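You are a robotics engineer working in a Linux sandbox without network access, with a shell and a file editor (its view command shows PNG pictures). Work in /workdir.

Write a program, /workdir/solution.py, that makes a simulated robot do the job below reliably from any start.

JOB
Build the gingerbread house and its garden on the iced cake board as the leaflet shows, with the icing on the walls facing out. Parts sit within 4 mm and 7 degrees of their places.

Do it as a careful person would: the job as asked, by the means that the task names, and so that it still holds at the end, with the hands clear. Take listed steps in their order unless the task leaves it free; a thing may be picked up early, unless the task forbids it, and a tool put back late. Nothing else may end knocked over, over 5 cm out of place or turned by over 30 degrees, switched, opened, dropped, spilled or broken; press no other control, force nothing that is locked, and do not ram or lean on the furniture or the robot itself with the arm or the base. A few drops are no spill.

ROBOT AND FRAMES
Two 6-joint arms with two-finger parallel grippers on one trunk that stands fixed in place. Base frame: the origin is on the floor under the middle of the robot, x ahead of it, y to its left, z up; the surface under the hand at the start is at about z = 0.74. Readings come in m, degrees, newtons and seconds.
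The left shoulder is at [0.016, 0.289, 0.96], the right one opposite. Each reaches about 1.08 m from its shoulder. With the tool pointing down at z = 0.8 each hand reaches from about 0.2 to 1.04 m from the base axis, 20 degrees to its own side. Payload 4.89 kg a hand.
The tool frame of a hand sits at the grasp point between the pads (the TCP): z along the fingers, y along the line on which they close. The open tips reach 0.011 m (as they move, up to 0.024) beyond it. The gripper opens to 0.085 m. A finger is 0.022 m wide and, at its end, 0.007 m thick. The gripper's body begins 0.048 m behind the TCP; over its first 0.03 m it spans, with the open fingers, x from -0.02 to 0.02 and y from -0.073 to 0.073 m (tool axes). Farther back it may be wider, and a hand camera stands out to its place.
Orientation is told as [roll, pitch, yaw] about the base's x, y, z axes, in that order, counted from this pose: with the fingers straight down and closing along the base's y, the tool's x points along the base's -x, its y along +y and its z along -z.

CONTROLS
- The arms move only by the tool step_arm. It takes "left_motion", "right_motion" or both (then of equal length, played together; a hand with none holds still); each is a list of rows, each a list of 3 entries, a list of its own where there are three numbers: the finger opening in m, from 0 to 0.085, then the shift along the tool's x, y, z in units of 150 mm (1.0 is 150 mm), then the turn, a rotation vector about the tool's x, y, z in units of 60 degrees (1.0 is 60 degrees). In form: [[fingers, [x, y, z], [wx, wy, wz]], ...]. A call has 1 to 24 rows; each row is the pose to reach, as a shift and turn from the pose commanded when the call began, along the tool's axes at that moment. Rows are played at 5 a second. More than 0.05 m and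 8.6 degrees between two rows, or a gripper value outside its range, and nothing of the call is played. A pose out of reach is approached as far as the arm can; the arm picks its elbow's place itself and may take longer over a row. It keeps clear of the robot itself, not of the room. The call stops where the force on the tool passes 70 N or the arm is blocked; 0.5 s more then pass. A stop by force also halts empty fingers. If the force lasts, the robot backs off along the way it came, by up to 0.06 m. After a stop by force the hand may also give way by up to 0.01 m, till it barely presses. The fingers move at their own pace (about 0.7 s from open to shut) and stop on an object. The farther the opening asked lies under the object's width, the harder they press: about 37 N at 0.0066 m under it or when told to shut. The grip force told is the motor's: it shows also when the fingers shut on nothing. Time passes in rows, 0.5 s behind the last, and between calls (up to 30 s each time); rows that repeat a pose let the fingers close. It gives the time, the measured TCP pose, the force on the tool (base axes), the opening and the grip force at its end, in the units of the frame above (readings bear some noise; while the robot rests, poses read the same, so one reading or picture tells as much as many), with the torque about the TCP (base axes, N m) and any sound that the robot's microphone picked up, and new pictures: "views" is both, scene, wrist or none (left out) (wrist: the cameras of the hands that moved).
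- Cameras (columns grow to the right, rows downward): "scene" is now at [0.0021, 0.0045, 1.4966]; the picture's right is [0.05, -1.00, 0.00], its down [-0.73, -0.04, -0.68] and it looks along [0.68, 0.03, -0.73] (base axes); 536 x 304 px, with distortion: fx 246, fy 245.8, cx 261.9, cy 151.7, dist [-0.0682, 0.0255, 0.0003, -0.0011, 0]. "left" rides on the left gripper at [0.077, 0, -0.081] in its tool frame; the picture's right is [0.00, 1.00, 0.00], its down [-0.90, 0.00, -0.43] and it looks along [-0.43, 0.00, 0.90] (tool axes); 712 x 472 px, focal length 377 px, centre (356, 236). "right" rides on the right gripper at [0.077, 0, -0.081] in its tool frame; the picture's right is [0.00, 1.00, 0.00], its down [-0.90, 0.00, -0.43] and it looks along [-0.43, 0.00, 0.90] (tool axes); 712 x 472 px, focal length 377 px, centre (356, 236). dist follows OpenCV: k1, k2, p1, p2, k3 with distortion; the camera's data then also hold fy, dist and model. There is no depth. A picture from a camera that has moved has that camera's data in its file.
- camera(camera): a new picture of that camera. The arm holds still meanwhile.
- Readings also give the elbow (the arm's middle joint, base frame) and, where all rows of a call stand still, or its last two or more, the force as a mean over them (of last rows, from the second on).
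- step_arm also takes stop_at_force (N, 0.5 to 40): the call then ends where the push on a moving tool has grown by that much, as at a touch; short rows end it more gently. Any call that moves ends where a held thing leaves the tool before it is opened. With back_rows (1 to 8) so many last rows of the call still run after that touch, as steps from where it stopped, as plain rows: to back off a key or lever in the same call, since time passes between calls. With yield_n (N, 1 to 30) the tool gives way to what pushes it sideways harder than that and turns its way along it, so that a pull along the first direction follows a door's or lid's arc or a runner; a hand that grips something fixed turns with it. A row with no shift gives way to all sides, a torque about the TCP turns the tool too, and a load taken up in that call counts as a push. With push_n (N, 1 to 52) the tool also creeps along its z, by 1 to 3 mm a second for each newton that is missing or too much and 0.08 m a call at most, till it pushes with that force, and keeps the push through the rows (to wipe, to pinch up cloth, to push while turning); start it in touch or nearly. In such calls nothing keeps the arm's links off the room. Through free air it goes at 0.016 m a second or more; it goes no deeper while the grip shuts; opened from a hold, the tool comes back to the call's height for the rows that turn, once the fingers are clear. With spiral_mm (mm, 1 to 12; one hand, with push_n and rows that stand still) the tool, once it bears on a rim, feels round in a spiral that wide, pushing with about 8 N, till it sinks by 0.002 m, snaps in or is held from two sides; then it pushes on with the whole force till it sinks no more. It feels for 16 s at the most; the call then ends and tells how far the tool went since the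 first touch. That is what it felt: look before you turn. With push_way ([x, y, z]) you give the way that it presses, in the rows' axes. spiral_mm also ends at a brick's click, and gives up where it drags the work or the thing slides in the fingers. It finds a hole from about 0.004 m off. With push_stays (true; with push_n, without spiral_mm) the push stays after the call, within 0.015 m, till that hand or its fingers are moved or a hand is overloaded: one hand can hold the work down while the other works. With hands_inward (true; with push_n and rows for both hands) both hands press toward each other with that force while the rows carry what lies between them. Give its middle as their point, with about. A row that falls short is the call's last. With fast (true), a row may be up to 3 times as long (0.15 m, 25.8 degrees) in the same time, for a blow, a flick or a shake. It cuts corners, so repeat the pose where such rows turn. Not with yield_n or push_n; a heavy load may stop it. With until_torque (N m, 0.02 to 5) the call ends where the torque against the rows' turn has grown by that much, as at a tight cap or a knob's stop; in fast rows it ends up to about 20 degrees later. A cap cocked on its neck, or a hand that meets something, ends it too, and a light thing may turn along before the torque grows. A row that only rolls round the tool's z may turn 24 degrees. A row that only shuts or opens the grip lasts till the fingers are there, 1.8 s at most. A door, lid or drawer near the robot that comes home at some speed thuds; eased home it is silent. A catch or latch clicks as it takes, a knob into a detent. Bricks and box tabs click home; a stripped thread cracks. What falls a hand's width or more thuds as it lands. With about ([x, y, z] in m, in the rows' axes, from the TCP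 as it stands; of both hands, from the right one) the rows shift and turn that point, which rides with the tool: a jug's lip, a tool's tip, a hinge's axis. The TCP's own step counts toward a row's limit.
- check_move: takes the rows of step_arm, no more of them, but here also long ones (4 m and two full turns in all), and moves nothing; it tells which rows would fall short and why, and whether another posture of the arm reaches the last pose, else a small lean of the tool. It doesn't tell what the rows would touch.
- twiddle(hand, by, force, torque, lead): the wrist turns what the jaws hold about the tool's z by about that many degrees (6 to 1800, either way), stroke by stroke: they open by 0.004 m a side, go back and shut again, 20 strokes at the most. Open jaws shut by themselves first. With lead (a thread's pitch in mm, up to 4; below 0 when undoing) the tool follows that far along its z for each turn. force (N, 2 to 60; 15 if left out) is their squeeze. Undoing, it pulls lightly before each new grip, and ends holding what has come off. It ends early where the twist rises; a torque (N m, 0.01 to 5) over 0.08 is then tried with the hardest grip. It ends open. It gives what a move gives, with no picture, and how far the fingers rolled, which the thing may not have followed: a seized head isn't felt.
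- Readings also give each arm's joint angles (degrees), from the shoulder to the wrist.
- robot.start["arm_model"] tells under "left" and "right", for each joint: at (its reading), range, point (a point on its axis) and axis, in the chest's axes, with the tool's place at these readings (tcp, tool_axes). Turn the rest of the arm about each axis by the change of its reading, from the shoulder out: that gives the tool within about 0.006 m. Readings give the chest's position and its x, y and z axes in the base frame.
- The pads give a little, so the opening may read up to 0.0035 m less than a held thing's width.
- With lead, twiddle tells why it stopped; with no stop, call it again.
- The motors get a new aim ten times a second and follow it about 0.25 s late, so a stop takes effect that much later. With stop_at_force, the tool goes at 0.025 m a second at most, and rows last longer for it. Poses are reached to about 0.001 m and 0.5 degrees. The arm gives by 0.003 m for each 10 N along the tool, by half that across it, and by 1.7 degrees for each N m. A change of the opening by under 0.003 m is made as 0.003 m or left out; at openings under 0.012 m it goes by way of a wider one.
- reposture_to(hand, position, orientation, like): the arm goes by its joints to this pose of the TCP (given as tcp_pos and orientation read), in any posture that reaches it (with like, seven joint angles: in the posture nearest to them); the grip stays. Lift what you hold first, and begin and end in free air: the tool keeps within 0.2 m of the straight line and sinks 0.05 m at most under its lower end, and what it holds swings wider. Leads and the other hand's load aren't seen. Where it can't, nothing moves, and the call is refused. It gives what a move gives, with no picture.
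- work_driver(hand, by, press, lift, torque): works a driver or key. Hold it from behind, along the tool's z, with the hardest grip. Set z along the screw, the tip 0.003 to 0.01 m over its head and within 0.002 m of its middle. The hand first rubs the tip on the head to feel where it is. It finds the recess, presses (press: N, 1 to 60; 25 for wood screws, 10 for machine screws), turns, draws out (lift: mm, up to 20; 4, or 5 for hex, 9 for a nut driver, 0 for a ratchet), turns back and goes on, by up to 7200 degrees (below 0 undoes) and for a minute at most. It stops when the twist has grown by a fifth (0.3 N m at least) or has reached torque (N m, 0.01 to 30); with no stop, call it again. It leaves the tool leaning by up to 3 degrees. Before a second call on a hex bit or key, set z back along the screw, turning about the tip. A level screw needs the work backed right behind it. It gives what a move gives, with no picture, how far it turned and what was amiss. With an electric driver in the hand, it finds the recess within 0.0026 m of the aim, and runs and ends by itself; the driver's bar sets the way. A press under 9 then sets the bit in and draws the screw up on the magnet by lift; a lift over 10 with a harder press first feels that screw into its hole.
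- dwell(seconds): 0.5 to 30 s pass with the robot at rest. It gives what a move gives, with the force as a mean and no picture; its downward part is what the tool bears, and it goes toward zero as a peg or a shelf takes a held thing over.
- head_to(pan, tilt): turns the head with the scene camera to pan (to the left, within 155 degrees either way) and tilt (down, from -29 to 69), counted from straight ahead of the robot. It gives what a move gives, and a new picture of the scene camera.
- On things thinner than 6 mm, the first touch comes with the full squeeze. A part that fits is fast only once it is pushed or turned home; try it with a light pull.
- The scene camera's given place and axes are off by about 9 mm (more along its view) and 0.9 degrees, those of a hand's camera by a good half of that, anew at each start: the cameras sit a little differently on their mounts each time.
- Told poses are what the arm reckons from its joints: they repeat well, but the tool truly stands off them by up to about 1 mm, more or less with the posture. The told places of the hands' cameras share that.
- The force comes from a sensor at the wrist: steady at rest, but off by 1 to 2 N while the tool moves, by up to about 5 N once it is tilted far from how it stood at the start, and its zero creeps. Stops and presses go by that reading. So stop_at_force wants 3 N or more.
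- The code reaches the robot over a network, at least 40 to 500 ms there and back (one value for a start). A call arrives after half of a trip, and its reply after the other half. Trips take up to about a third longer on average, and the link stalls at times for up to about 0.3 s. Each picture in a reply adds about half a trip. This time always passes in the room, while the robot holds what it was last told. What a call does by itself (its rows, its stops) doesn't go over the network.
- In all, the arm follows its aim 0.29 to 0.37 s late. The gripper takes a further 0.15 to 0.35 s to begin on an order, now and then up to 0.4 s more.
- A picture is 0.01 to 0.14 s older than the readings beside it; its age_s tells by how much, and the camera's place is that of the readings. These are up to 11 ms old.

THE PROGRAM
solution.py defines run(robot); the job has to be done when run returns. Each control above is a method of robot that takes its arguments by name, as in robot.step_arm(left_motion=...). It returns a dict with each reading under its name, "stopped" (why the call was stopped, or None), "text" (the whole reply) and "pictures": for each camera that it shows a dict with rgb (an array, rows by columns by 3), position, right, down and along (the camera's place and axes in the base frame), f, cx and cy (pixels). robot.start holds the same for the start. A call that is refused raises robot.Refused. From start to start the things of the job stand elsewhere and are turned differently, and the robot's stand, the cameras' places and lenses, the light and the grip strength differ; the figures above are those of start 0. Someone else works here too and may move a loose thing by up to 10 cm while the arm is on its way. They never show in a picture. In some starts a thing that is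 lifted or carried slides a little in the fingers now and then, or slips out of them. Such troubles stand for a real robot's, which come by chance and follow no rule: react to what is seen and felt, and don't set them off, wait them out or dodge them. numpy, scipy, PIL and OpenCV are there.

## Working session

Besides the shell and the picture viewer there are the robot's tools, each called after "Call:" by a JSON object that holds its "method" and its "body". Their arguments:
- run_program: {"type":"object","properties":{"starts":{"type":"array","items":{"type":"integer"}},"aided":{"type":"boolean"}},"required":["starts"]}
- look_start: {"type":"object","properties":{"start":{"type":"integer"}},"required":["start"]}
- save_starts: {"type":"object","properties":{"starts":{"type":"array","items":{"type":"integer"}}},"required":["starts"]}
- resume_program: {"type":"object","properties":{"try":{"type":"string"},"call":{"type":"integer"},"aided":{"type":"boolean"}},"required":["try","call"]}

Start 0 reads:
time_s: 0.0
left_tcp_pos: [0.5488, 0.1141, 0.994]
left_orientation: [0.0, 0.1, 0.0]
left_force: [0.0, 0.0, 0.0]
left_moment: [0.0, 0.0, 0.0]
left_opening: 0.0852
left_gripper_force: 0.0
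left_joint angles: [18.6, 12.8, 0.0, 97.8, 110.6, 90.0, 18.6]
left_elbow: [0.1471, 0.3829, 1.374]
right_tcp_pos: [0.6562, -0.3363, 1.0379]
right_orientation: [-0.1, 0.2, 0.2]
right_force: [0.0, 0.0, 0.0]
right_moment: [0.0, 0.0, 0.0]
right_opening: 0.0852
right_gripper_force: 0.2
right_joint angles: [-4.8, 14.5, 0.0, 89.0, 103.3, 90.1, -5.0]
right_elbow: [0.1668, -0.4219, 1.3721]
chest position: [-0.0001, -0.0001, 0.9601]
chest axes: [[1.0, 0.0004, 0.0], [-0.0004, 1.0, 0.0], [0.0, 0.0, 1.0]]
head pan, tilt: [2.9, 47.2]
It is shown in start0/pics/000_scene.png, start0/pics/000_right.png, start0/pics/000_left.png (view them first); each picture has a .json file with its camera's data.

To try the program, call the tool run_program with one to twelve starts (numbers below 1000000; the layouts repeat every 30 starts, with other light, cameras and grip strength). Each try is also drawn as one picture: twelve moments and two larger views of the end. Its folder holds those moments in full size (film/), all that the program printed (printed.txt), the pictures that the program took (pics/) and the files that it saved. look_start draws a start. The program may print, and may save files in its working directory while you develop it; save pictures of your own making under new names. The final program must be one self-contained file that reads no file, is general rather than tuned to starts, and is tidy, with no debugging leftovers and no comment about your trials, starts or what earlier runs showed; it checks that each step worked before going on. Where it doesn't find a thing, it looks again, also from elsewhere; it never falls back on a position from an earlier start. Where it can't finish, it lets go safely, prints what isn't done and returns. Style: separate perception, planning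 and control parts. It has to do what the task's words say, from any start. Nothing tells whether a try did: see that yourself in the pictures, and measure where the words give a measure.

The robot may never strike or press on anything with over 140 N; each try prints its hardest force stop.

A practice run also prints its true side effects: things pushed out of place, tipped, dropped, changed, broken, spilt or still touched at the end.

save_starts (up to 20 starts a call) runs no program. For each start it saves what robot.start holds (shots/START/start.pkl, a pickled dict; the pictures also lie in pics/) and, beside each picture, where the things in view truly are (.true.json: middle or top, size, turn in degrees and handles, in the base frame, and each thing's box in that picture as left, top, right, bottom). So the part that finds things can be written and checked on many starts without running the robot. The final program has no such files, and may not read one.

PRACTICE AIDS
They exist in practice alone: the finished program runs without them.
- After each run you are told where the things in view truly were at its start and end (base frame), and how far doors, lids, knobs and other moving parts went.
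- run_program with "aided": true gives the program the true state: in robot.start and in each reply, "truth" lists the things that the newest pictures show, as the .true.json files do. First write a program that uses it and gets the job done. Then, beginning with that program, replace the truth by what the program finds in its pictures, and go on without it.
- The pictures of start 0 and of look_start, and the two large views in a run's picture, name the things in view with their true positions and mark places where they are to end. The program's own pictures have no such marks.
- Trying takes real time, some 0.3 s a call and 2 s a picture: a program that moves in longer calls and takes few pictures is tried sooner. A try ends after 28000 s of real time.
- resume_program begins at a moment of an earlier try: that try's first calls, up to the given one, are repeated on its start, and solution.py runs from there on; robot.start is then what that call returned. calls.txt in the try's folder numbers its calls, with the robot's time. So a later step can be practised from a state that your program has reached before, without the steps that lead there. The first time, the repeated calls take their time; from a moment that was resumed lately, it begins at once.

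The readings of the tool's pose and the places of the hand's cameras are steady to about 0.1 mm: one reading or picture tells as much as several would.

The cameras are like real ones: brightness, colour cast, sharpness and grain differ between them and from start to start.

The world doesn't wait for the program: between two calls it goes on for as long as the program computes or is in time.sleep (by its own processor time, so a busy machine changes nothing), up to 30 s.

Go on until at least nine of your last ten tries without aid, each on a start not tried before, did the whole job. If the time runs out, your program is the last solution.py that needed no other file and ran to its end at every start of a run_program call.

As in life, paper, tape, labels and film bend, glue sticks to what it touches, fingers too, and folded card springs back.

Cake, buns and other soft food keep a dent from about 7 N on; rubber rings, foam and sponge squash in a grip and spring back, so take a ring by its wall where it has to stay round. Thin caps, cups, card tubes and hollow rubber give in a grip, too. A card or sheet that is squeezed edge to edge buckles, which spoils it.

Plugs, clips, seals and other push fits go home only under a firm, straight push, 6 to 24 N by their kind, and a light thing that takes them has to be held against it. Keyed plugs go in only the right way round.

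```bash
cd /workdir && ls -laR . | head -50 && cat start0/pics/*.json; nproc; free -g; python3 -c "import cv2, numpy, scipy; print(cv2.__version__, numpy.__version__, scipy.__version__)"
```

```text
.:
total 16
drwxr-xr-x  4 agent agent 4096 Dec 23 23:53 .
drwxr-xr-x 22 root  root  4096 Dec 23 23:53 ..
drwxr-xr-x  2 agent agent 4096 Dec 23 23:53 pics
drwxr-xr-x  3 agent agent 4096 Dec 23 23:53 start0

./pics:
total 8
drwxr-xr-x 2 agent agent 4096 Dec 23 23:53 .
drwxr-xr-x 4 agent agent 4096 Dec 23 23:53 ..

./start0:
total 12
drwxr-xr-x 3 agent agent 4096 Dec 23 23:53 .
drwxr-xr-x 4 agent agent 4096 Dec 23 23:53 ..
drwxr-xr-x 2 agent agent 4096 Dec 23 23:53 pics

./start0/pics:
total 1196
drwxr-xr-x 2 agent agent   4096 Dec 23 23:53 .
drwxr-xr-x 3 agent agent   4096 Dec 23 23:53 ..
-rw-r--r-- 1 agent agent    195 Jan  1  1970 000_left.json
-rw-r--r-- 1 agent agent 506410 Jan  1  1970 000_left.png
-rw-r--r-- 1 agent agent    197 Jan  1  1970 000_right.json
-rw-r--r-- 1 agent agent 448490 Jan  1  1970 000_right.png
-rw-r--r-- 1 agent agent    276 Jan  1  1970 000_scene.json
-rw-r--r-- 1 agent agent 244785 Jan  1  1970 000_scene.png
{"position": [0.472, 0.1136, 1.0764], "right": [-0.0002, 1.0, 0.0008], "down": [0.9026, -0.0001, 0.4305], "along": [0.4305, 0.0008, -0.9026], "f": 376.8, "cx": 356.0, "cy": 236.0, "age_s": 0.047}{"position": [0.5789, -0.3364, 1.1197], "right": [-0.0022, 1.0, -0.0005], "down": [0.9033, 0.0023, 0.4292], "along": [0.4291, 0.0005, -0.9033], "f": 376.8, "cx": 356.0, "cy": 236.0, "age_s": 0.035}{"position": [0.0021, 0.0045, 1.4966], "right": [0.0514, -0.9987, 0.0], "down": [-0.7325, -0.0377, -0.6798], "along": [0.6789, 0.0349, -0.7334], "f": 246.0, "cx": 261.9, "cy": 151.7, "fy": 245.8, "dist": [-0.0682, 0.0255, 0.0003, -0.0011, 0], "model": "radial",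 "age_s": 0.04}2
               total        used        free      shared  buff/cache   available
Mem:               3           0           3           0           0           3
Swap:              0           0           0
4.12.0 2.3.5 1.16.1
```

View /workdir/start0/pics/000_scene.png

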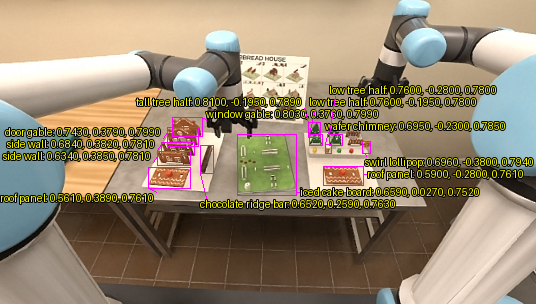

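View /workdir/start0/pics/000_right.png

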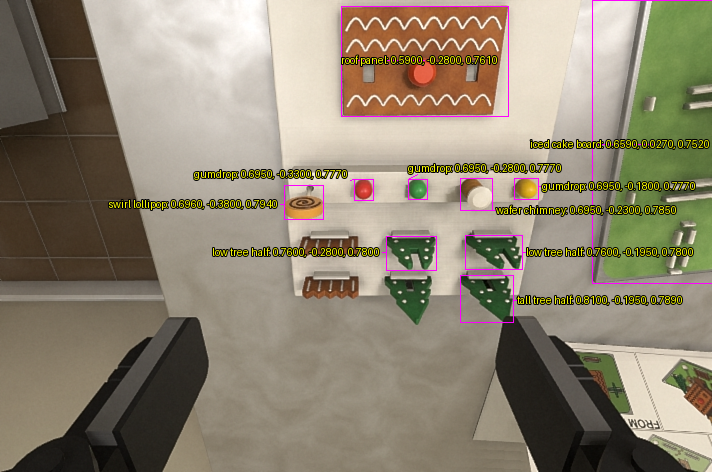

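View /workdir/start0/pics/000_left.png

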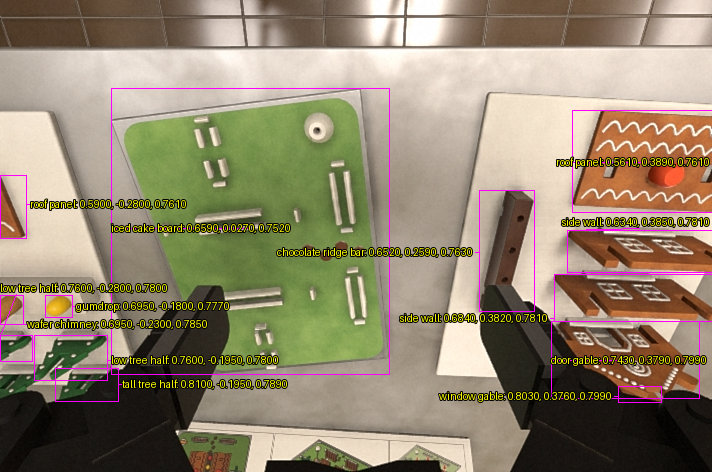

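Call:
{"method": "save_starts", "body": {"starts": [0,1,2,3,4,5,6,7,8,9,10,11,12,13,14,15,16,17,18,19]}}

```text
shots/0: start.pkl, pics/000_scene.true.json, pics/000_right.true.json, pics/000_left.true.json
shots/1: start.pkl, pics/000_scene.true.json, pics/000_right.true.json, pics/000_left.true.json
shots/2: start.pkl, pics/000_scene.true.json, pics/000_right.true.json, pics/000_left.true.json
shots/3: start.pkl, pics/000_scene.true.json, pics/000_right.true.json, pics/000_left.true.json
shots/4: start.pkl, pics/000_scene.true.json, pics/000_right.true.json, pics/000_left.true.json
shots/5: start.pkl, pics/000_scene.true.json, pics/000_right.true.json, pics/000_left.true.json
shots/6: start.pkl, pics/000_scene.true.json, pics/000_right.true.json, pics/000_left.true.json
shots/7: start.pkl, pics/000_scene.true.json, pics/000_right.true.json, pics/000_left.true.json
shots/8: start.pkl, pics/000_scene.true.json, pics/000_right.true.json, pics/000_left.true.json
shots/9: start.pkl, pics/000_scene.true.json, pics/000_right.true.json, pics/000_left.true.json
shots/10: start.pkl, pics/000_scene.true.json, pics/000_right.true.json, pics/000_left.true.json
shots/11: start.pkl, pics/000_scene.true.json, pics/000_right.true.json, pics/000_left.true.json
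shots/12: start.pkl, pics/000_scene.true.json, pics/000_right.true.json, pics/000_left.true.json
shots/13: start.pkl, pics/000_scene.true.json, pics/000_right.true.json, pics/000_left.true.json
shots/14: start.pkl, pics/000_scene.true.json, pics/000_right.true.json, pics/000_left.true.json
shots/15: start.pkl, pics/000_scene.true.json, pics/000_right.true.json, pics/000_left.true.json
shots/16: start.pkl, pics/000_scene.true.json, pics/000_right.true.json, pics/000_left.true.json
shots/17: start.pkl, pics/000_scene.true.json, pics/000_right.true.json, pics/000_left.true.json
shots/18: start.pkl, pics/000_scene.true.json, pics/000_right.true.json, pics/000_left.true.json
shots/19: start.pkl, pics/000_scene.true.json, pics/000_right.true.json, pics/000_left.true.json
```

Call:
{"method": "save_starts", "body": {"starts": [20,21,22,23,24,25,26,27,28,29]}}

```text
shots/20: start.pkl, pics/000_scene.true.json, pics/000_right.true.json, pics/000_left.true.json
shots/21: start.pkl, pics/000_scene.true.json, pics/000_right.true.json, pics/000_left.true.json
shots/22: start.pkl, pics/000_scene.true.json, pics/000_right.true.json, pics/000_left.true.json
shots/23: start.pkl, pics/000_scene.true.json, pics/000_right.true.json, pics/000_left.true.json
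shots/24: start.pkl, pics/000_scene.true.json, pics/000_right.true.json, pics/000_left.true.json
shots/25: start.pkl, pics/000_scene.true.json, pics/000_right.true.json, pics/000_left.true.json
shots/26: start.pkl, pics/000_scene.true.json, pics/000_right.true.json, pics/000_left.true.json
shots/27: start.pkl, pics/000_scene.true.json, pics/000_right.true.json, pics/000_left.true.json
shots/28: start.pkl, pics/000_scene.true.json, pics/000_right.true.json, pics/000_left.true.json
shots/29: start.pkl, pics/000_scene.true.json, pics/000_right.true.json, pics/000_left.true.json
```

Call:
{"method": "look_start", "body": {"start": 1}}

```text
time_s: 0.0
left_tcp_pos: [0.5697, 0.2306, 1.0499]
left_orientation: [0.0, -0.1, -0.1]
left_force: [0.0, 0.0, 0.0]
left_moment: [0.0, 0.0, 0.0]
left_opening: 0.0853
left_gripper_force: 0.0
left_joint angles: [6.1, 6.1, 0.0, 97.3, 103.5, 90.0, 6.0]
left_elbow: [0.1042, 0.4083, 1.383]
right_tcp_pos: [0.6683, -0.3914, 1.0587]
right_orientation: [0.0, 0.0, 0.0]
right_force: [0.0, 0.0, 0.0]
right_moment: [0.0, 0.0, 0.0]
right_opening: 0.0853
right_gripper_force: 0.1
right_joint angles: [-10.0, 14.8, 0.0, 85.5, 100.3, 90.0, -10.0]
right_elbow: [0.168, -0.4319, 1.371]
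chest position: [0.0, 0.0001, 0.9601]
chest axes: [[1.0, 0.0, 0.0], [0.0, 1.0, 0.0], [0.0, 0.0, 1.0]]
head pan, tilt: [6.7, 44.9]
pictures: runs/003_start1/pics/000_scene.png, runs/003_start1/pics/000_right.png, runs/003_start1/pics/000_left.png
```

```bash
cd /workdir && for f in shots/0/pics/*.true.json; do echo $f; cat $f; echo; done; ls -R shots/0; python3 -c "
import pickle
d=pickle.load(open('shots/0/start.pkl','rb'))
for k,v in d.items():
    if k!='pictures': print(k, repr(v))
for k,v in d['pictures'].items(): print(k, {a:(b.shape if hasattr(b,'shape') else b) for a,b in v.items()})
"
```

```text
shots/0/pics/000_left.true.json
{"time_s": 0.0, "things": [{"name": "iced cake board", "centre": [0.659, 0.027, 0.752], "size": [0.3, 0.22, 0.024], "yaw": -173.0, "tilt": 0, "foot_top_z": [0.74, 0.764], "box": [111, 88, 389, 374]}, {"name": "side wall", "centre": [0.634, 0.385, 0.781], "size": [0.124, 0.007, 0.062], "yaw": -93.0, "tilt": 0, "foot_top_z": [0.75, 0.812], "box": [567, 230, 712, 272]}, {"name": "side wall", "centre": [0.684, 0.382, 0.781], "size": [0.124, 0.007, 0.062], "yaw": -93.0, "tilt": 0, "foot_top_z": [0.75, 0.812], "box": [554, 274, 712, 321]}, {"name": "door gable", "centre": [0.743, 0.379, 0.799], "size": [0.124, 0.007, 0.098], "yaw": -93.0, "tilt": 0, "foot_top_z": [0.75, 0.848], "box": [551, 321, 699, 398]}, {"name": "window gable", "centre": [0.803, 0.376, 0.799], "size": [0.124, 0.007, 0.098], "yaw": -93.0, "tilt": 0, "foot_top_z": [0.75, 0.848], "box": [618, 386, 661, 402]}, {"name": "roof panel", "centre": [0.561, 0.389, 0.761], "size": [0.136, 0.085, 0.022], "yaw": -93.0, "tilt": 0, "foot_top_z": [0.75, 0.772], "box": [572, 110, 712, 212]}, {"name": "roof panel", "centre": [0.59, -0.28, 0.761], "size": [0.136, 0.085, 0.022], "yaw": -90.0,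 "tilt": 0, "foot_top_z": [0.75, 0.772], "box": [0, 175, 26, 238]}, {"name": "chocolate ridge bar", "centre": [0.652, 0.259, 0.763], "size": [0.016, 0.132, 0.026], "yaw": -93.0, "tilt": 0, "foot_top_z": [0.75, 0.776], "box": [479, 190, 534, 311]}, {"name": "gumdrop", "centre": [0.695, -0.33, 0.777], "size": [0.017, 0.017, 0.028], "yaw": -90.0, "tilt": 0, "foot_top_z": [0.762, 0.791]}, {"name": "gumdrop", "centre": [0.695, -0.18, 0.777], "size": [0.017, 0.017, 0.028], "yaw": -90.0, "tilt": 0, "foot_top_z": [0.762, 0.791], "box": [45, 295, 72, 317]}, {"name": "gumdrop", "centre": [0.695, -0.28, 0.777], "size": [0.017, 0.017, 0.028], "yaw": -90.0, "tilt": 0, "foot_top_z": [0.762, 0.791]}, {"name": "wafer chimney", "centre": [0.695, -0.23, 0.785], "size": [0.021, 0.021, 0.046], "yaw": -90.0, "tilt": 0, "foot_top_z": [0.762, 0.808], "box": [0, 295, 23, 324]}, {"name": "swirl lollipop", "centre": [0.696, -0.38, 0.794], "size": [0.032, 0.008, 0.082], "yaw": -90.0, "tilt": 2, "foot_top_z": [0.753, 0.835]}, {"name": "low tree half", "centre": [0.76, -0.195, 0.78], "size": [0.052, 0.007, 0.06], "yaw": -90.0, "tilt": 0, "foot_top_z": [0.75, 0.81], "box": [34, 335, 107, 380]}, {"name": "tall tree half", "centre": [0.81, -0.195, 0.789], "size": [0.052, 0.007, 0.078], "yaw": -90.0, "tilt": 0, "foot_top_z": [0.75, 0.828], "box": [55, 368, 118, 401]}, {"name": "low tree half", "centre": [0.76, -0.28, 0.78], "size": [0.052, 0.007, 0.06], "yaw": -90.0, "tilt": 0, "foot_top_z": [0.75, 0.81], "box": [0, 335, 32, 361]}]}
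shots/0/pics/000_right.true.json
{"time_s": 0.0, "things": [{"name": "iced cake board", "centre": [0.659, 0.027, 0.752], "size": [0.3, 0.22, 0.024], "yaw": -173.0, "tilt": 0, "foot_top_z": [0.74, 0.764], "box": [592, 0, 712, 283]}, {"name": "side wall", "centre": [0.634, 0.385, 0.781], "size": [0.124, 0.007, 0.062], "yaw": -93.0, "tilt": 0, "foot_top_z": [0.75, 0.812]}, {"name": "side wall", "centre": [0.684, 0.382, 0.781], "size": [0.124, 0.007, 0.062], "yaw": -93.0, "tilt": 0, "foot_top_z": [0.75, 0.812]}, {"name": "door gable", "centre": [0.743, 0.379, 0.799], "size": [0.124, 0.007, 0.098], "yaw": -93.0, "tilt": 0, "foot_top_z": [0.75, 0.848]}, {"name": "window gable", "centre": [0.803, 0.376, 0.799], "size": [0.124, 0.007, 0.098], "yaw": -93.0, "tilt": 0, "foot_top_z": [0.75, 0.848]}, {"name": "roof panel", "centre": [0.561, 0.389, 0.761], "size": [0.136, 0.085, 0.022], "yaw": -93.0, "tilt": 0, "foot_top_z": [0.75, 0.772]}, {"name": "roof panel", "centre": [0.59, -0.28, 0.761], "size": [0.136, 0.085, 0.022], "yaw": -90.0, "tilt": 0, "foot_top_z": [0.75, 0.772], "box": [341, 6, 508, 116]}, {"name": "chocolate ridge bar", "centre": [0.652, 0.259, 0.763], "size": [0.016, 0.132, 0.026], "yaw": -93.0, "tilt": 0, "foot_top_z": [0.75, 0.776]}, {"name": "gumdrop", "centre": [0.695, -0.33, 0.777], "size": [0.017, 0.017, 0.028], "yaw": -90.0, "tilt": 0, "foot_top_z": [0.762, 0.791], "box": [354, 179, 373, 200]}, {"name": "gumdrop", "centre": [0.695, -0.18, 0.777], "size": [0.017, 0.017, 0.028], "yaw": -90.0, "tilt": 0, "foot_top_z": [0.762, 0.791], "box": [514, 178, 538, 199]}, {"name": "gumdrop", "centre": [0.695, -0.28, 0.777], "size": [0.017, 0.017, 0.028], "yaw": -90.0, "tilt": 0, "foot_top_z": [0.762, 0.791], "box": [408, 179, 427, 199]}, {"name": "wafer chimney", "centre":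 [0.695, -0.23, 0.785], "size": [0.021, 0.021, 0.046], "yaw": -90.0, "tilt": 0, "foot_top_z": [0.762, 0.808], "box": [460, 178, 492, 210]}, {"name": "swirl lollipop", "centre": [0.696, -0.38, 0.794], "size": [0.032, 0.008, 0.082], "yaw": -90.0, "tilt": 2, "foot_top_z": [0.753, 0.835], "box": [284, 185, 323, 219]}, {"name": "low tree half", "centre": [0.76, -0.195, 0.78], "size": [0.052, 0.007, 0.06], "yaw": -90.0, "tilt": 0, "foot_top_z": [0.75, 0.81], "box": [465, 235, 522, 269]}, {"name": "tall tree half", "centre": [0.81, -0.195, 0.789], "size": [0.052, 0.007, 0.078], "yaw": -90.0, "tilt": 0, "foot_top_z": [0.75, 0.828], "box": [460, 275, 513, 322]}, {"name": "low tree half", "centre": [0.76, -0.28, 0.78], "size": [0.052, 0.007, 0.06], "yaw": -90.0, "tilt": 0, "foot_top_z": [0.75, 0.81], "box": [386, 236, 436, 270]}]}
shots/0/pics/000_scene.true.json
{"time_s": 0.0, "things": [{"name": "iced cake board", "centre": [0.659, 0.027, 0.752], "size": [0.3, 0.22, 0.024], "yaw": -173.0, "tilt": 0, "foot_top_z": [0.74, 0.764], "box": [237, 134, 296, 195]}, {"name": "side wall", "centre": [0.634, 0.385, 0.781], "size": [0.124, 0.007, 0.062], "yaw": -93.0, "tilt": 0, "foot_top_z": [0.75, 0.812], "box": [157, 151, 190, 165]}, {"name": "side wall", "centre": [0.684, 0.382, 0.781], "size": [0.124, 0.007, 0.062], "yaw": -93.0, "tilt": 0, "foot_top_z": [0.75, 0.812], "box": [161, 142, 194, 155]}, {"name": "door gable", "centre": [0.743, 0.379, 0.799], "size": [0.124, 0.007, 0.098], "yaw": -93.0, "tilt": 0, "foot_top_z": [0.75, 0.848], "box": [167, 127, 198, 146]}, {"name": "window gable", "centre": [0.803, 0.376, 0.799], "size": [0.124, 0.007, 0.098], "yaw": -93.0, "tilt": 0, "foot_top_z": [0.75, 0.848], "box": [172, 117, 202, 136]}, {"name": "roof panel", "centre": [0.561, 0.389, 0.761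], "size": [0.136, 0.085, 0.022], "yaw": -93.0, "tilt": 0, "foot_top_z": [0.75, 0.772], "box": [148, 167, 190, 188]}, {"name": "roof panel", "centre": [0.59, -0.28, 0.761], "size": [0.136, 0.085, 0.022], "yaw": -90.0, "tilt": 0, "foot_top_z": [0.75, 0.772], "box": [323, 166, 363, 185]}, {"name": "chocolate ridge bar", "centre": [0.652, 0.259, 0.763], "size": [0.016, 0.132, 0.026], "yaw": -93.0, "tilt": 0, "foot_top_z": [0.75, 0.776], "box": [200, 145, 213, 173]}, {"name": "gumdrop", "centre": [0.695, -0.33, 0.777], "size": [0.017, 0.017, 0.028], "yaw": -90.0, "tilt": 0, "foot_top_z": [0.762, 0.791]}, {"name": "gumdrop", "centre": [0.695, -0.18, 0.777], "size": [0.017, 0.017, 0.028], "yaw": -90.0, "tilt": 0, "foot_top_z": [0.762, 0.791]}, {"name": "gumdrop", "centre": [0.695, -0.28, 0.777], "size": [0.017, 0.017, 0.028], "yaw": -90.0, "tilt": 0, "foot_top_z": [0.762, 0.791]}, {"name": "wafer chimney", "centre": [0.695, -0.23, 0.785], "size": [0.021, 0.021, 0.046], "yaw": -90.0, "tilt": 0, "foot_top_z": [0.762, 0.808], "box": [325, 144, 331, 153]}, {"name": "swirl lollipop", "centre": [0.696, -0.38, 0.794], "size": [0.032, 0.008, 0.082], "yaw": -90.0, "tilt": 2, "foot_top_z": [0.753, 0.835], "box": [362, 141, 370, 153]}, {"name": "low tree half", "centre": [0.76, -0.195, 0.78], "size": [0.052, 0.007, 0.06], "yaw": -90.0, "tilt": 0, "foot_top_z": [0.75, 0.81], "box": [309, 134, 322, 145]}, {"name": "tall tree half", "centre": [0.81, -0.195, 0.789], "size": [0.052, 0.007, 0.078], "yaw": -90.0, "tilt": 0, "foot_top_z": [0.75, 0.828], "box": [308, 122, 320, 137]}, {"name": "low tree half", "centre": [0.76, -0.28, 0.78], "size": [0.052, 0.007, 0.06], "yaw": -90.0, "tilt": 0, "foot_top_z": [0.75, 0.81], "box": [329, 134, 342, 145]}]}
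shots/0:
pics
start.pkl

shots/0/pics:
000_left.json
000_left.png
000_left.true.json
000_right.json
000_right.png
000_right.true.json
000_scene.json
000_scene.png
000_scene.true.json
stopped None
text 'time_s: 0.0\nleft_tcp_pos: [0.5488, 0.1141, 0.994]\nleft_orientation: [0.0, 0.1, 0.0]\nleft_force: [0.0, 0.0, 0.0]\nleft_moment: [0.0, 0.0, 0.0]\nleft_opening: 0.0852\nleft_gripper_force: 0.0\nleft_joint angles: [18.6, 12.8, 0.0, 97.8, 110.6, 90.0, 18.6]\nleft_elbow: [0.1471, 0.3829, 1.374]\nright_tcp_pos: [0.6562, -0.3363, 1.0379]\nright_orientation: [-0.1, 0.2, 0.2]\nright_force: [0.0, 0.0, 0.0]\nright_moment: [0.0, 0.0, 0.0]\nright_opening: 0.0852\nright_gripper_force: 0.2\nright_joint angles: [-4.8, 14.5, 0.0, 89.0, 103.3, 90.1, -5.0]\nright_elbow: [0.1668, -0.4219, 1.3721]\nchest position: [-0.0001, -0.0001, 0.9601]\nchest axes: [[1.0, 0.0004, 0.0], [-0.0004, 1.0, 0.0], [0.0, 0.0, 1.0]]\nhead pan, tilt: [2.9, 47.2]'
time_s 0.0
left_tcp_pos [0.5488, 0.1141, 0.994]
left_orientation [0.0, 0.1, 0.0]
left_force [0.0, 0.0, 0.0]
left_moment [0.0, 0.0, 0.0]
left_opening 0.0852
left_gripper_force 0.0
left_joint angles [18.6, 12.8, 0.0, 97.8, 110.6, 90.0, 18.6]
left_elbow [0.1471, 0.3829, 1.374]
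right_tcp_pos [0.6562, -0.3363, 1.0379]
right_orientation [-0.1, 0.2, 0.2]
right_force [0.0, 0.0, 0.0]
right_moment [0.0, 0.0, 0.0]
right_opening 0.0852
right_gripper_force 0.2
right_joint angles [-4.8, 14.5, 0.0, 89.0, 103.3, 90.1, -5.0]
right_elbow [0.1668, -0.4219, 1.3721]
chest position [-0.0001, -0.0001, 0.9601]
chest axes [[1.0, 0.0004, 0.0], [-0.0004, 1.0, 0.0], [0.0, 0.0, 1.0]]
head pan, tilt [2.9, 47.2]
arm_model {'left': {'at': [18.61, 12.83, 0.0, 97.84, 110.61, 89.96, 18.64], 'range': [[-170.0, 170.0], [-95.0, 112.0], [0.0, 0.0], [2.0, 164.0], [-66.0, 273.0], [-170.0, 170.0], [-175.0, 175.0]], 'point': [[0.06, 0.42, 0.0], [0.016, 0.2892, 0.0], [0.016, 0.2892, 0.0], [0.1472, 0.3832, 0.4144], [0.4948, 0.2662, 0.276], [0.4542, 0.1458, 0.276], [0.5489, 0.1139, 0.1759]], 'axis': [[0.0, 0.0, -1.0], [0.3192, 0.9477, 0.0], [0.0, 0.0, 0.0], [0.3192, 0.9477, 0.0], [-0.3192, -0.9477, 0.0], [0.9477, -0.3192, -0.0011], [0.0013, 0.0003, 1.0]], 'slides': [False, False, False, False, False, False, False], 'tcp': [0.5487, 0.1138, 0.0338], 'tool_axes': [[-1.0, -0.0004, 0.0013], [-0.0004, 1.0, -0.0003], [-0.0013, -0.0003, -1.0]]}, 'right': {'at': [-4.85, 14.47, 0.0, 89.01, 103.33, 90.11, -4.98], 'range': [[-170.0, 170.0], [-95.0, 112.0], [0.0, 0.0], [2.0, 164.0], [-66.0, 273.0], [-170.0, 170.0], [-175.0, 175.0]], 'point': [[0.06, -0.42, 0.0], [0.0717, -0.2825, 0.0], [0.0717, -0.2825, 0.0], [0.1664, -0.422, 0.4115], [0.5463, -0.4542, 0.3201], [0.557, -0.3277, 0.3201], [0.6564, -0.3363, 0.2199]], 'axis': [[0.0, 0.0, 1.0], [0.0845, 0.9964, 0.0], [0.0, 0.0, 0.0], [0.0845, 0.9964, 0.0], [-0.0845, -0.9964, 0.0], [-0.9964, 0.0845, 0.0026], [-0.0028, -0.0017, -1.0]], 'slides': [False, False, False, False, False, False, False], 'tcp': [0.656, -0.3365, 0.0778], 'tool_axes': [[-1.0, -0.0024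, 0.0028], [-0.0024, 1.0, -0.0017], [-0.0028, -0.0017, -1.0]]}}
scene {'position': (3,), 'right': (3,), 'down': (3,), 'along': (3,), 'f': 246.0, 'cx': 261.9, 'cy': 151.7, 'fy': 245.8, 'dist': (5,), 'model': 'radial', 'age_s': 0.04, 'rgb': (304, 536, 3)}
right {'position': (3,), 'right': (3,), 'down': (3,), 'along': (3,), 'f': 376.8, 'cx': 356.0, 'cy': 236.0, 'age_s': 0.035, 'rgb': (472, 712, 3)}
left {'position': (3,), 'right': (3,), 'down': (3,), 'along': (3,), 'f': 376.8, 'cx': 356.0, 'cy': 236.0, 'age_s': 0.047, 'rgb': (472, 712, 3)}
```

View /workdir/runs/003_start1/pics/000_scene.png

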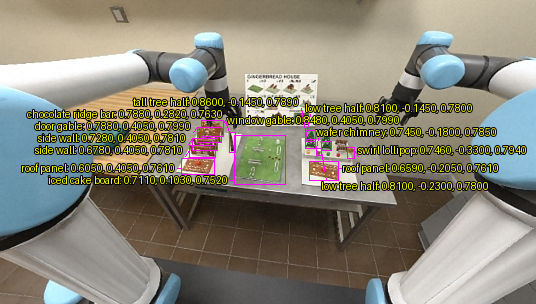

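```bash
cd /workdir && mkdir -p dev v && cat > dev/mont.py <<'E'
import pickle, cv2, numpy as np, json
ims=[]
for s in range(30):
    d=pickle.load(open(f'shots/{s}/start.pkl','rb'))
    im=d['pictures']['scene']['rgb'][40:220,120:420,::-1]
    im=cv2.resize(im,None,fx=2,fy=2,interpolation=cv2.INTER_CUBIC)
    cv2.putText(im,str(s),(5,25),0,0.9,(0,0,255),2)
    ims.append(im)
for k in range(0,30,9):
    g=ims[k:k+9]
    while len(g)<9: g.append(np.zeros_like(ims[0]))
    cv2.imwrite(f'v/m{k//9}.png',np.vstack([np.hstack(g[i:i+3]) for i in range(0,9,3)]))
for s in range(30):
    t=json.load(open(f'shots/{s}/pics/000_scene.true.json'))['things']
    print(s,' | '.join(f"{x['name'].split()[0][:4]} {x['centre'][0]:.2f},{x['centre'][1]:.2f},{x['yaw']:.0f}" for x in t), t[0]['foot_top_z'])
E
python3 dev/mont.py
```

```text
0 iced 0.66,0.03,-173 | side 0.63,0.39,-93 | side 0.68,0.38,-93 | door 0.74,0.38,-93 | wind 0.80,0.38,-93 | roof 0.56,0.39,-93 | roof 0.59,-0.28,-90 | choc 0.65,0.26,-93 | gumd 0.69,-0.33,-90 | gumd 0.69,-0.18,-90 | gumd 0.69,-0.28,-90 | wafe 0.69,-0.23,-90 | swir 0.70,-0.38,-90 | low 0.76,-0.20,-90 | tall 0.81,-0.20,-90 | low 0.76,-0.28,-90 [0.74, 0.764]
1 iced 0.71,0.10,-2 | side 0.68,0.41,-90 | side 0.73,0.41,-90 | door 0.79,0.41,-90 | wind 0.85,0.41,-90 | roof 0.60,0.41,-90 | roof 0.66,-0.20,83 | choc 0.79,0.28,110 | gumd 0.74,-0.28,-90 | gumd 0.74,-0.13,-90 | gumd 0.74,-0.23,-90 | wafe 0.74,-0.18,-90 | swir 0.75,-0.33,-90 | low 0.81,-0.14,-90 | tall 0.86,-0.14,-90 | low 0.81,-0.23,-90 [0.74, 0.764]
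2 iced 0.50,0.03,-89 | side 0.48,0.37,-87 | side 0.53,0.38,-87 | door 0.59,0.38,-87 | wind 0.65,0.38,-87 | roof 0.41,0.37,-87 | roof 0.47,-0.35,-87 | choc 0.59,0.26,-62 | gumd 0.55,-0.33,-90 | gumd 0.55,-0.18,-90 | gumd 0.55,-0.28,-90 | wafe 0.55,-0.23,-90 | swir 0.55,-0.38,-90 | low 0.61,-0.20,-90 | tall 0.66,-0.20,-90 | low 0.61,-0.28,-90 [0.74, 0.764]
3 iced 0.69,-0.09,90 | side 0.62,0.29,-93 | side 0.67,0.28,-93 | door 0.73,0.28,-93 | wind 0.79,0.28,-93 | roof 0.55,0.29,-93 | roof 0.60,-0.43,-176 | choc 0.57,0.16,-62 | gumd 0.69,-0.43,-90 | gumd 0.69,-0.28,-90 | gumd 0.69,-0.38,-90 | wafe 0.69,-0.33,-90 | swir 0.70,-0.48,-90 | low 0.76,-0.29,-90 | tall 0.81,-0.29,-90 | low 0.76,-0.38,-90 [0.74, 0.764]
4 iced 0.69,0.03,0 | side 0.63,0.38,-90 | side 0.68,0.38,-90 | door 0.74,0.38,-90 | wind 0.80,0.38,-90 | roof 0.55,0.48,77 | roof 0.59,-0.28,-90 | choc 0.70,0.27,-91 | gumd 0.69,-0.33,-90 | gumd 0.69,-0.18,-90 | gumd 0.69,-0.28,-90 | wafe 0.69,-0.23,-90 | swir 0.70,-0.38,-90 | low 0.76,-0.20,-90 | tall 0.81,-0.20,-90 | low 0.76,-0.28,-90 [0.74, 0.764]
5 iced 0.76,0.10,-99 | side 0.67,0.45,-85 | side 0.72,0.46,-85 | door 0.78,0.46,-85 | wind 0.84,0.47,-85 | roof 0.60,0.45,-85 | roof 0.64,-0.20,-69 | choc 0.80,0.34,-76 | gumd 0.74,-0.13,-90 | gumd 0.74,-0.23,-90 | wafe 0.74,-0.18,-90 | swir 0.75,-0.33,-90 | low 0.81,-0.14,-90 | tall 0.86,-0.14,-90 | low 0.81,-0.23,-90 | tall 0.86,-0.23,-90 [0.74, 0.764]
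6 iced 0.56,0.02,-90 | side 0.54,0.38,-94 | side 0.58,0.38,-94 | door 0.65,0.38,-94 | wind 0.70,0.37,-94 | roof 0.41,0.34,80 | roof 0.51,-0.23,94 | choc 0.55,0.26,-94 | gumd 0.59,-0.33,-90 | gumd 0.59,-0.18,-90 | gumd 0.59,-0.28,-90 | wafe 0.59,-0.23,-90 | swir 0.60,-0.38,-90 | low 0.66,-0.20,-90 | tall 0.71,-0.20,-90 | low 0.66,-0.28,-90 [0.74, 0.764]
7 iced 0.55,0.08,-88 | side 0.52,0.42,-88 | side 0.57,0.43,-88 | door 0.63,0.43,-88 | wind 0.69,0.43,-88 | roof 0.45,0.42,-88 | roof 0.49,-0.33,-147 | choc 0.60,0.30,-123 | gumd 0.59,-0.28,-90 | gumd 0.59,-0.13,-90 | gumd 0.59,-0.23,-90 | wafe 0.59,-0.18,-90 | swir 0.60,-0.33,-90 | low 0.66,-0.14,-90 | tall 0.71,-0.14,-90 | low 0.66,-0.23,-90 [0.74, 0.764]
8 iced 0.64,0.03,80 | side 0.64,0.38,-90 | side 0.69,0.38,-90 | door 0.75,0.38,-90 | wind 0.81,0.38,-90 | roof 0.55,0.45,-87 | roof 0.59,-0.28,-90 | choc 0.67,0.25,-90 | gumd 0.69,-0.33,-90 | gumd 0.69,-0.18,-90 | gumd 0.69,-0.28,-90 | wafe 0.69,-0.23,-90 | swir 0.70,-0.38,-90 | low 0.76,-0.20,-90 | tall 0.81,-0.20,-90 | low 0.76,-0.28,-90 [0.74, 0.764]
9 iced 0.58,0.03,-89 | side 0.54,0.38,-85 | side 0.59,0.38,-85 | door 0.65,0.39,-85 | wind 0.71,0.39,-85 | roof 0.44,0.38,113 | roof 0.49,-0.28,-90 | choc 0.57,0.26,-85 | gumd 0.59,-0.33,-90 | gumd 0.59,-0.18,-90 | gumd 0.59,-0.28,-90 | wafe 0.59,-0.23,-90 | swir 0.60,-0.38,-90 | low 0.66,-0.20,-90 | tall 0.71,-0.20,-90 | low 0.66,-0.28,-90 [0.74, 0.764]
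10 iced 0.59,0.08,-84 | side 0.54,0.42,-90 | side 0.59,0.42,-90 | door 0.65,0.42,-90 | wind 0.71,0.42,-90 | roof 0.46,0.46,95 | roof 0.49,-0.23,-90 | choc 0.56,0.30,-90 | gumd 0.59,-0.28,-90 | gumd 0.59,-0.13,-90 | gumd 0.59,-0.23,-90 | wafe 0.59,-0.18,-90 | swir 0.60,-0.33,-90 | low 0.66,-0.14,-90 | tall 0.71,-0.14,-90 | low 0.66,-0.23,-90 [0.74, 0.764]
11 iced 0.72,0.08,-170 | side 0.69,0.42,-90 | side 0.74,0.42,-90 | door 0.80,0.42,-90 | wind 0.86,0.42,-90 | roof 0.59,0.48,-177 | roof 0.64,-0.23,-90 | choc 0.68,0.30,-83 | gumd 0.74,-0.28,-90 | gumd 0.74,-0.13,-90 | gumd 0.74,-0.23,-90 | wafe 0.74,-0.18,-90 | swir 0.75,-0.33,-90 | low 0.81,-0.14,-90 | tall 0.86,-0.14,-90 | low 0.81,-0.23,-90 [0.74, 0.764]
12 iced 0.71,-0.03,-91 | side 0.64,0.33,-90 | side 0.69,0.33,-90 | door 0.75,0.33,-90 | wind 0.81,0.33,-90 | roof 0.57,0.33,-90 | roof 0.59,-0.33,-90 | choc 0.67,0.20,-90 | gumd 0.69,-0.38,-90 | gumd 0.69,-0.23,-90 | gumd 0.69,-0.33,-90 | wafe 0.69,-0.28,-90 | swir 0.70,-0.43,-90 | low 0.76,-0.24,-90 | tall 0.81,-0.24,-90 | low 0.76,-0.33,-90 [0.74, 0.764]
13 iced 0.57,0.04,-177 | side 0.52,0.36,-90 | side 0.57,0.36,-90 | door 0.63,0.36,-90 | wind 0.69,0.36,-90 | roof 0.42,0.39,-61 | roof 0.49,-0.28,-90 | choc 0.62,0.23,-89 | gumd 0.59,-0.33,-90 | gumd 0.59,-0.18,-90 | gumd 0.59,-0.28,-90 | wafe 0.59,-0.23,-90 | swir 0.60,-0.38,-90 | low 0.66,-0.20,-90 | tall 0.71,-0.20,-90 | low 0.66,-0.28,-90 [0.74, 0.764]
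14 iced 0.62,0.06,177 | side 0.57,0.43,-89 | side 0.62,0.43,-89 | door 0.68,0.43,-89 | wind 0.74,0.43,-89 | roof 0.46,0.42,-78 | roof 0.55,-0.21,1 | choc 0.60,0.31,-89 | gumd 0.65,-0.28,-90 | gumd 0.65,-0.13,-90 | gumd 0.65,-0.23,-90 | wafe 0.65,-0.18,-90 | swir 0.65,-0.33,-90 | low 0.71,-0.14,-90 | tall 0.76,-0.14,-90 | low 0.71,-0.23,-90 [0.74, 0.764]
15 iced 0.55,-0.02,-89 | side 0.54,0.33,-92 | side 0.59,0.33,-92 | door 0.65,0.33,-92 | wind 0.71,0.32,-92 | roof 0.47,0.42,88 | roof 0.51,-0.29,-105 | choc 0.49,0.19,64 | gumd 0.59,-0.38,-90 | gumd 0.59,-0.23,-90 | gumd 0.59,-0.33,-90 | wafe 0.59,-0.28,-90 | swir 0.60,-0.43,-90 | low 0.66,-0.24,-90 | tall 0.71,-0.24,-90 | low 0.66,-0.33,-90 [0.74, 0.764]
16 iced 0.55,-0.02,-86 | side 0.47,0.33,-88 | side 0.52,0.33,-88 | door 0.58,0.33,-88 | wind 0.64,0.33,-88 | roof 0.38,0.28,-169 | roof 0.44,-0.33,-90 | choc 0.50,0.20,-88 | gumd 0.55,-0.38,-90 | gumd 0.55,-0.23,-90 | gumd 0.55,-0.33,-90 | wafe 0.55,-0.28,-90 | swir 0.55,-0.43,-90 | low 0.61,-0.24,-90 | tall 0.66,-0.24,-90 | low 0.61,-0.33,-90 [0.74, 0.764]
17 iced 0.63,-0.02,-90 | side 0.58,0.33,-94 | side 0.63,0.32,-94 | door 0.69,0.32,-94 | wind 0.75,0.31,-94 | roof 0.49,0.40,73 | roof 0.54,-0.33,-90 | choc 0.68,0.21,85 | gumd 0.65,-0.38,-90 | gumd 0.65,-0.23,-90 | gumd 0.65,-0.33,-90 | wafe 0.65,-0.28,-90 | swir 0.65,-0.43,-90 | low 0.71,-0.24,-90 | tall 0.76,-0.24,-90 | low 0.71,-0.33,-90 [0.74, 0.764]
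18 iced 0.61,-0.01,-94 | side 0.52,0.33,-90 | side 0.57,0.33,-90 | door 0.63,0.33,-90 | wind 0.69,0.33,-90 | roof 0.43,0.33,-71 | roof 0.49,-0.40,-88 | choc 0.63,0.23,77 | gumd 0.59,-0.38,-90 | gumd 0.59,-0.23,-90 | gumd 0.59,-0.33,-90 | wafe 0.59,-0.28,-90 | swir 0.60,-0.43,-90 | low 0.66,-0.24,-90 | tall 0.71,-0.24,-90 | low 0.66,-0.33,-90 [0.74, 0.764]
19 iced 0.57,-0.06,176 | side 0.57,0.28,-89 | side 0.62,0.28,-89 | door 0.68,0.28,-89 | wind 0.74,0.28,-89 | roof 0.50,0.29,82 | roof 0.54,-0.38,-90 | choc 0.66,0.14,-93 | gumd 0.65,-0.43,-90 | gumd 0.65,-0.28,-90 | gumd 0.65,-0.38,-90 | wafe 0.65,-0.33,-90 | swir 0.65,-0.48,-90 | low 0.71,-0.29,-90 | tall 0.76,-0.29,-90 | low 0.71,-0.38,-90 [0.74, 0.764]
20 iced 0.49,0.12,-5 | side 0.48,0.43,-87 | side 0.53,0.43,-87 | door 0.59,0.44,-87 | wind 0.65,0.44,-87 | roof 0.40,0.43,-87 | roof 0.47,-0.28,-101 | choc 0.44,0.28,84 | gumd 0.55,-0.28,-90 | gumd 0.55,-0.13,-90 | gumd 0.55,-0.23,-90 | wafe 0.55,-0.18,-90 | swir 0.55,-0.33,-90 | low 0.61,-0.14,-90 | tall 0.66,-0.14,-90 | low 0.61,-0.23,-90 [0.74, 0.764]
21 iced 0.65,0.08,179 | side 0.58,0.47,-80 | side 0.63,0.47,-80 | door 0.69,0.48,-80 | wind 0.75,0.50,-80 | roof 0.51,0.45,-80 | roof 0.54,-0.18,-90 | choc 0.63,0.35,-80 | gumd 0.65,-0.23,-90 | gumd 0.65,-0.08,-90 | gumd 0.65,-0.18,-90 | wafe 0.65,-0.13,-90 | swir 0.65,-0.28,-90 | low 0.71,-0.10,-90 | tall 0.76,-0.10,-90 | low 0.71,-0.18,-90 [0.74, 0.764]
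22 iced 0.50,0.00,178 | side 0.47,0.40,-85 | side 0.52,0.40,-85 | door 0.58,0.41,-85 | wind 0.64,0.41,-85 | roof 0.38,0.46,-75 | roof 0.44,-0.28,-90 | choc 0.59,0.28,-49 | gumd 0.55,-0.33,-90 | gumd 0.55,-0.18,-90 | gumd 0.55,-0.28,-90 | wafe 0.55,-0.23,-90 | swir 0.55,-0.38,-90 | low 0.61,-0.20,-90 | tall 0.66,-0.20,-90 | low 0.61,-0.28,-90 [0.74, 0.764]
23 iced 0.64,0.03,-86 | side 0.64,0.38,-93 | side 0.69,0.38,-93 | door 0.75,0.38,-93 | wind 0.81,0.38,-93 | roof 0.56,0.33,-79 | roof 0.59,-0.28,-90 | choc 0.73,0.24,77 | gumd 0.69,-0.33,-90 | gumd 0.69,-0.18,-90 | gumd 0.69,-0.28,-90 | wafe 0.69,-0.23,-90 | swir 0.70,-0.38,-90 | low 0.76,-0.20,-90 | tall 0.81,-0.20,-90 | low 0.76,-0.28,-90 [0.74, 0.764]
24 iced 0.68,0.08,6 | side 0.63,0.43,-91 | side 0.68,0.43,-91 | door 0.74,0.43,-91 | wind 0.80,0.43,-91 | roof 0.55,0.45,112 | roof 0.60,-0.18,102 | choc 0.66,0.31,-91 | gumd 0.69,-0.28,-90 | gumd 0.69,-0.13,-90 | gumd 0.69,-0.23,-90 | wafe 0.69,-0.18,-90 | swir 0.70,-0.33,-90 | low 0.76,-0.14,-90 | tall 0.81,-0.14,-90 | low 0.76,-0.23,-90 [0.74, 0.764]
25 iced 0.69,0.04,-88 | side 0.64,0.38,-89 | side 0.69,0.38,-89 | door 0.75,0.38,-89 | wind 0.81,0.38,-89 | roof 0.55,0.31,-180 | roof 0.59,-0.28,-90 | choc 0.66,0.25,-89 | gumd 0.69,-0.33,-90 | gumd 0.69,-0.18,-90 | gumd 0.69,-0.28,-90 | wafe 0.69,-0.23,-90 | swir 0.70,-0.38,-90 | low 0.76,-0.20,-90 | tall 0.81,-0.20,-90 | low 0.76,-0.28,-90 [0.74, 0.764]
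26 iced 0.54,0.08,-91 | side 0.48,0.45,-92 | side 0.54,0.45,-92 | door 0.59,0.45,-92 | wind 0.66,0.45,-92 | roof 0.38,0.42,-4 | roof 0.44,-0.28,85 | choc 0.55,0.33,108 | gumd 0.53,-0.28,-89 | gumd 0.53,-0.13,-89 | gumd 0.53,-0.23,-89 | wafe 0.53,-0.18,-89 | swir 0.54,-0.33,-89 | low 0.60,-0.15,-89 | tall 0.65,-0.15,-89 | low 0.60,-0.23,-89 [0.74, 0.764]
27 iced 0.66,0.05,176 | side 0.64,0.43,-76 | side 0.69,0.44,-76 | door 0.75,0.46,-76 | wind 0.81,0.47,-76 | roof 0.55,0.40,90 | roof 0.59,-0.19,-111 | choc 0.69,0.31,-76 | gumd 0.69,-0.28,-90 | gumd 0.69,-0.13,-90 | gumd 0.69,-0.23,-90 | wafe 0.69,-0.18,-90 | swir 0.70,-0.33,-90 | low 0.76,-0.14,-90 | tall 0.81,-0.14,-90 | low 0.76,-0.23,-90 [0.74, 0.764]
28 iced 0.60,-0.04,173 | side 0.58,0.33,-87 | side 0.63,0.34,-87 | door 0.69,0.34,-87 | wind 0.75,0.34,-87 | roof 0.49,0.27,-38 | roof 0.54,-0.33,-90 | choc 0.67,0.18,-6 | gumd 0.65,-0.38,-90 | gumd 0.65,-0.23,-90 | gumd 0.65,-0.33,-90 | wafe 0.65,-0.28,-90 | swir 0.65,-0.43,-90 | low 0.71,-0.24,-90 | tall 0.76,-0.24,-90 | low 0.71,-0.33,-90 [0.74, 0.764]
29 iced 0.58,-0.07,-84 | side 0.59,0.28,-90 | side 0.64,0.28,-90 | door 0.70,0.28,-90 | wind 0.76,0.28,-90 | roof 0.46,0.23,90 | roof 0.56,-0.40,67 | choc 0.68,0.16,-99 | gumd 0.65,-0.43,-90 | gumd 0.65,-0.28,-90 | gumd 0.65,-0.38,-90 | wafe 0.65,-0.33,-90 | swir 0.65,-0.48,-90 | low 0.71,-0.29,-90 | tall 0.76,-0.29,-90 | low 0.71,-0.38,-90 [0.74, 0.764]
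```

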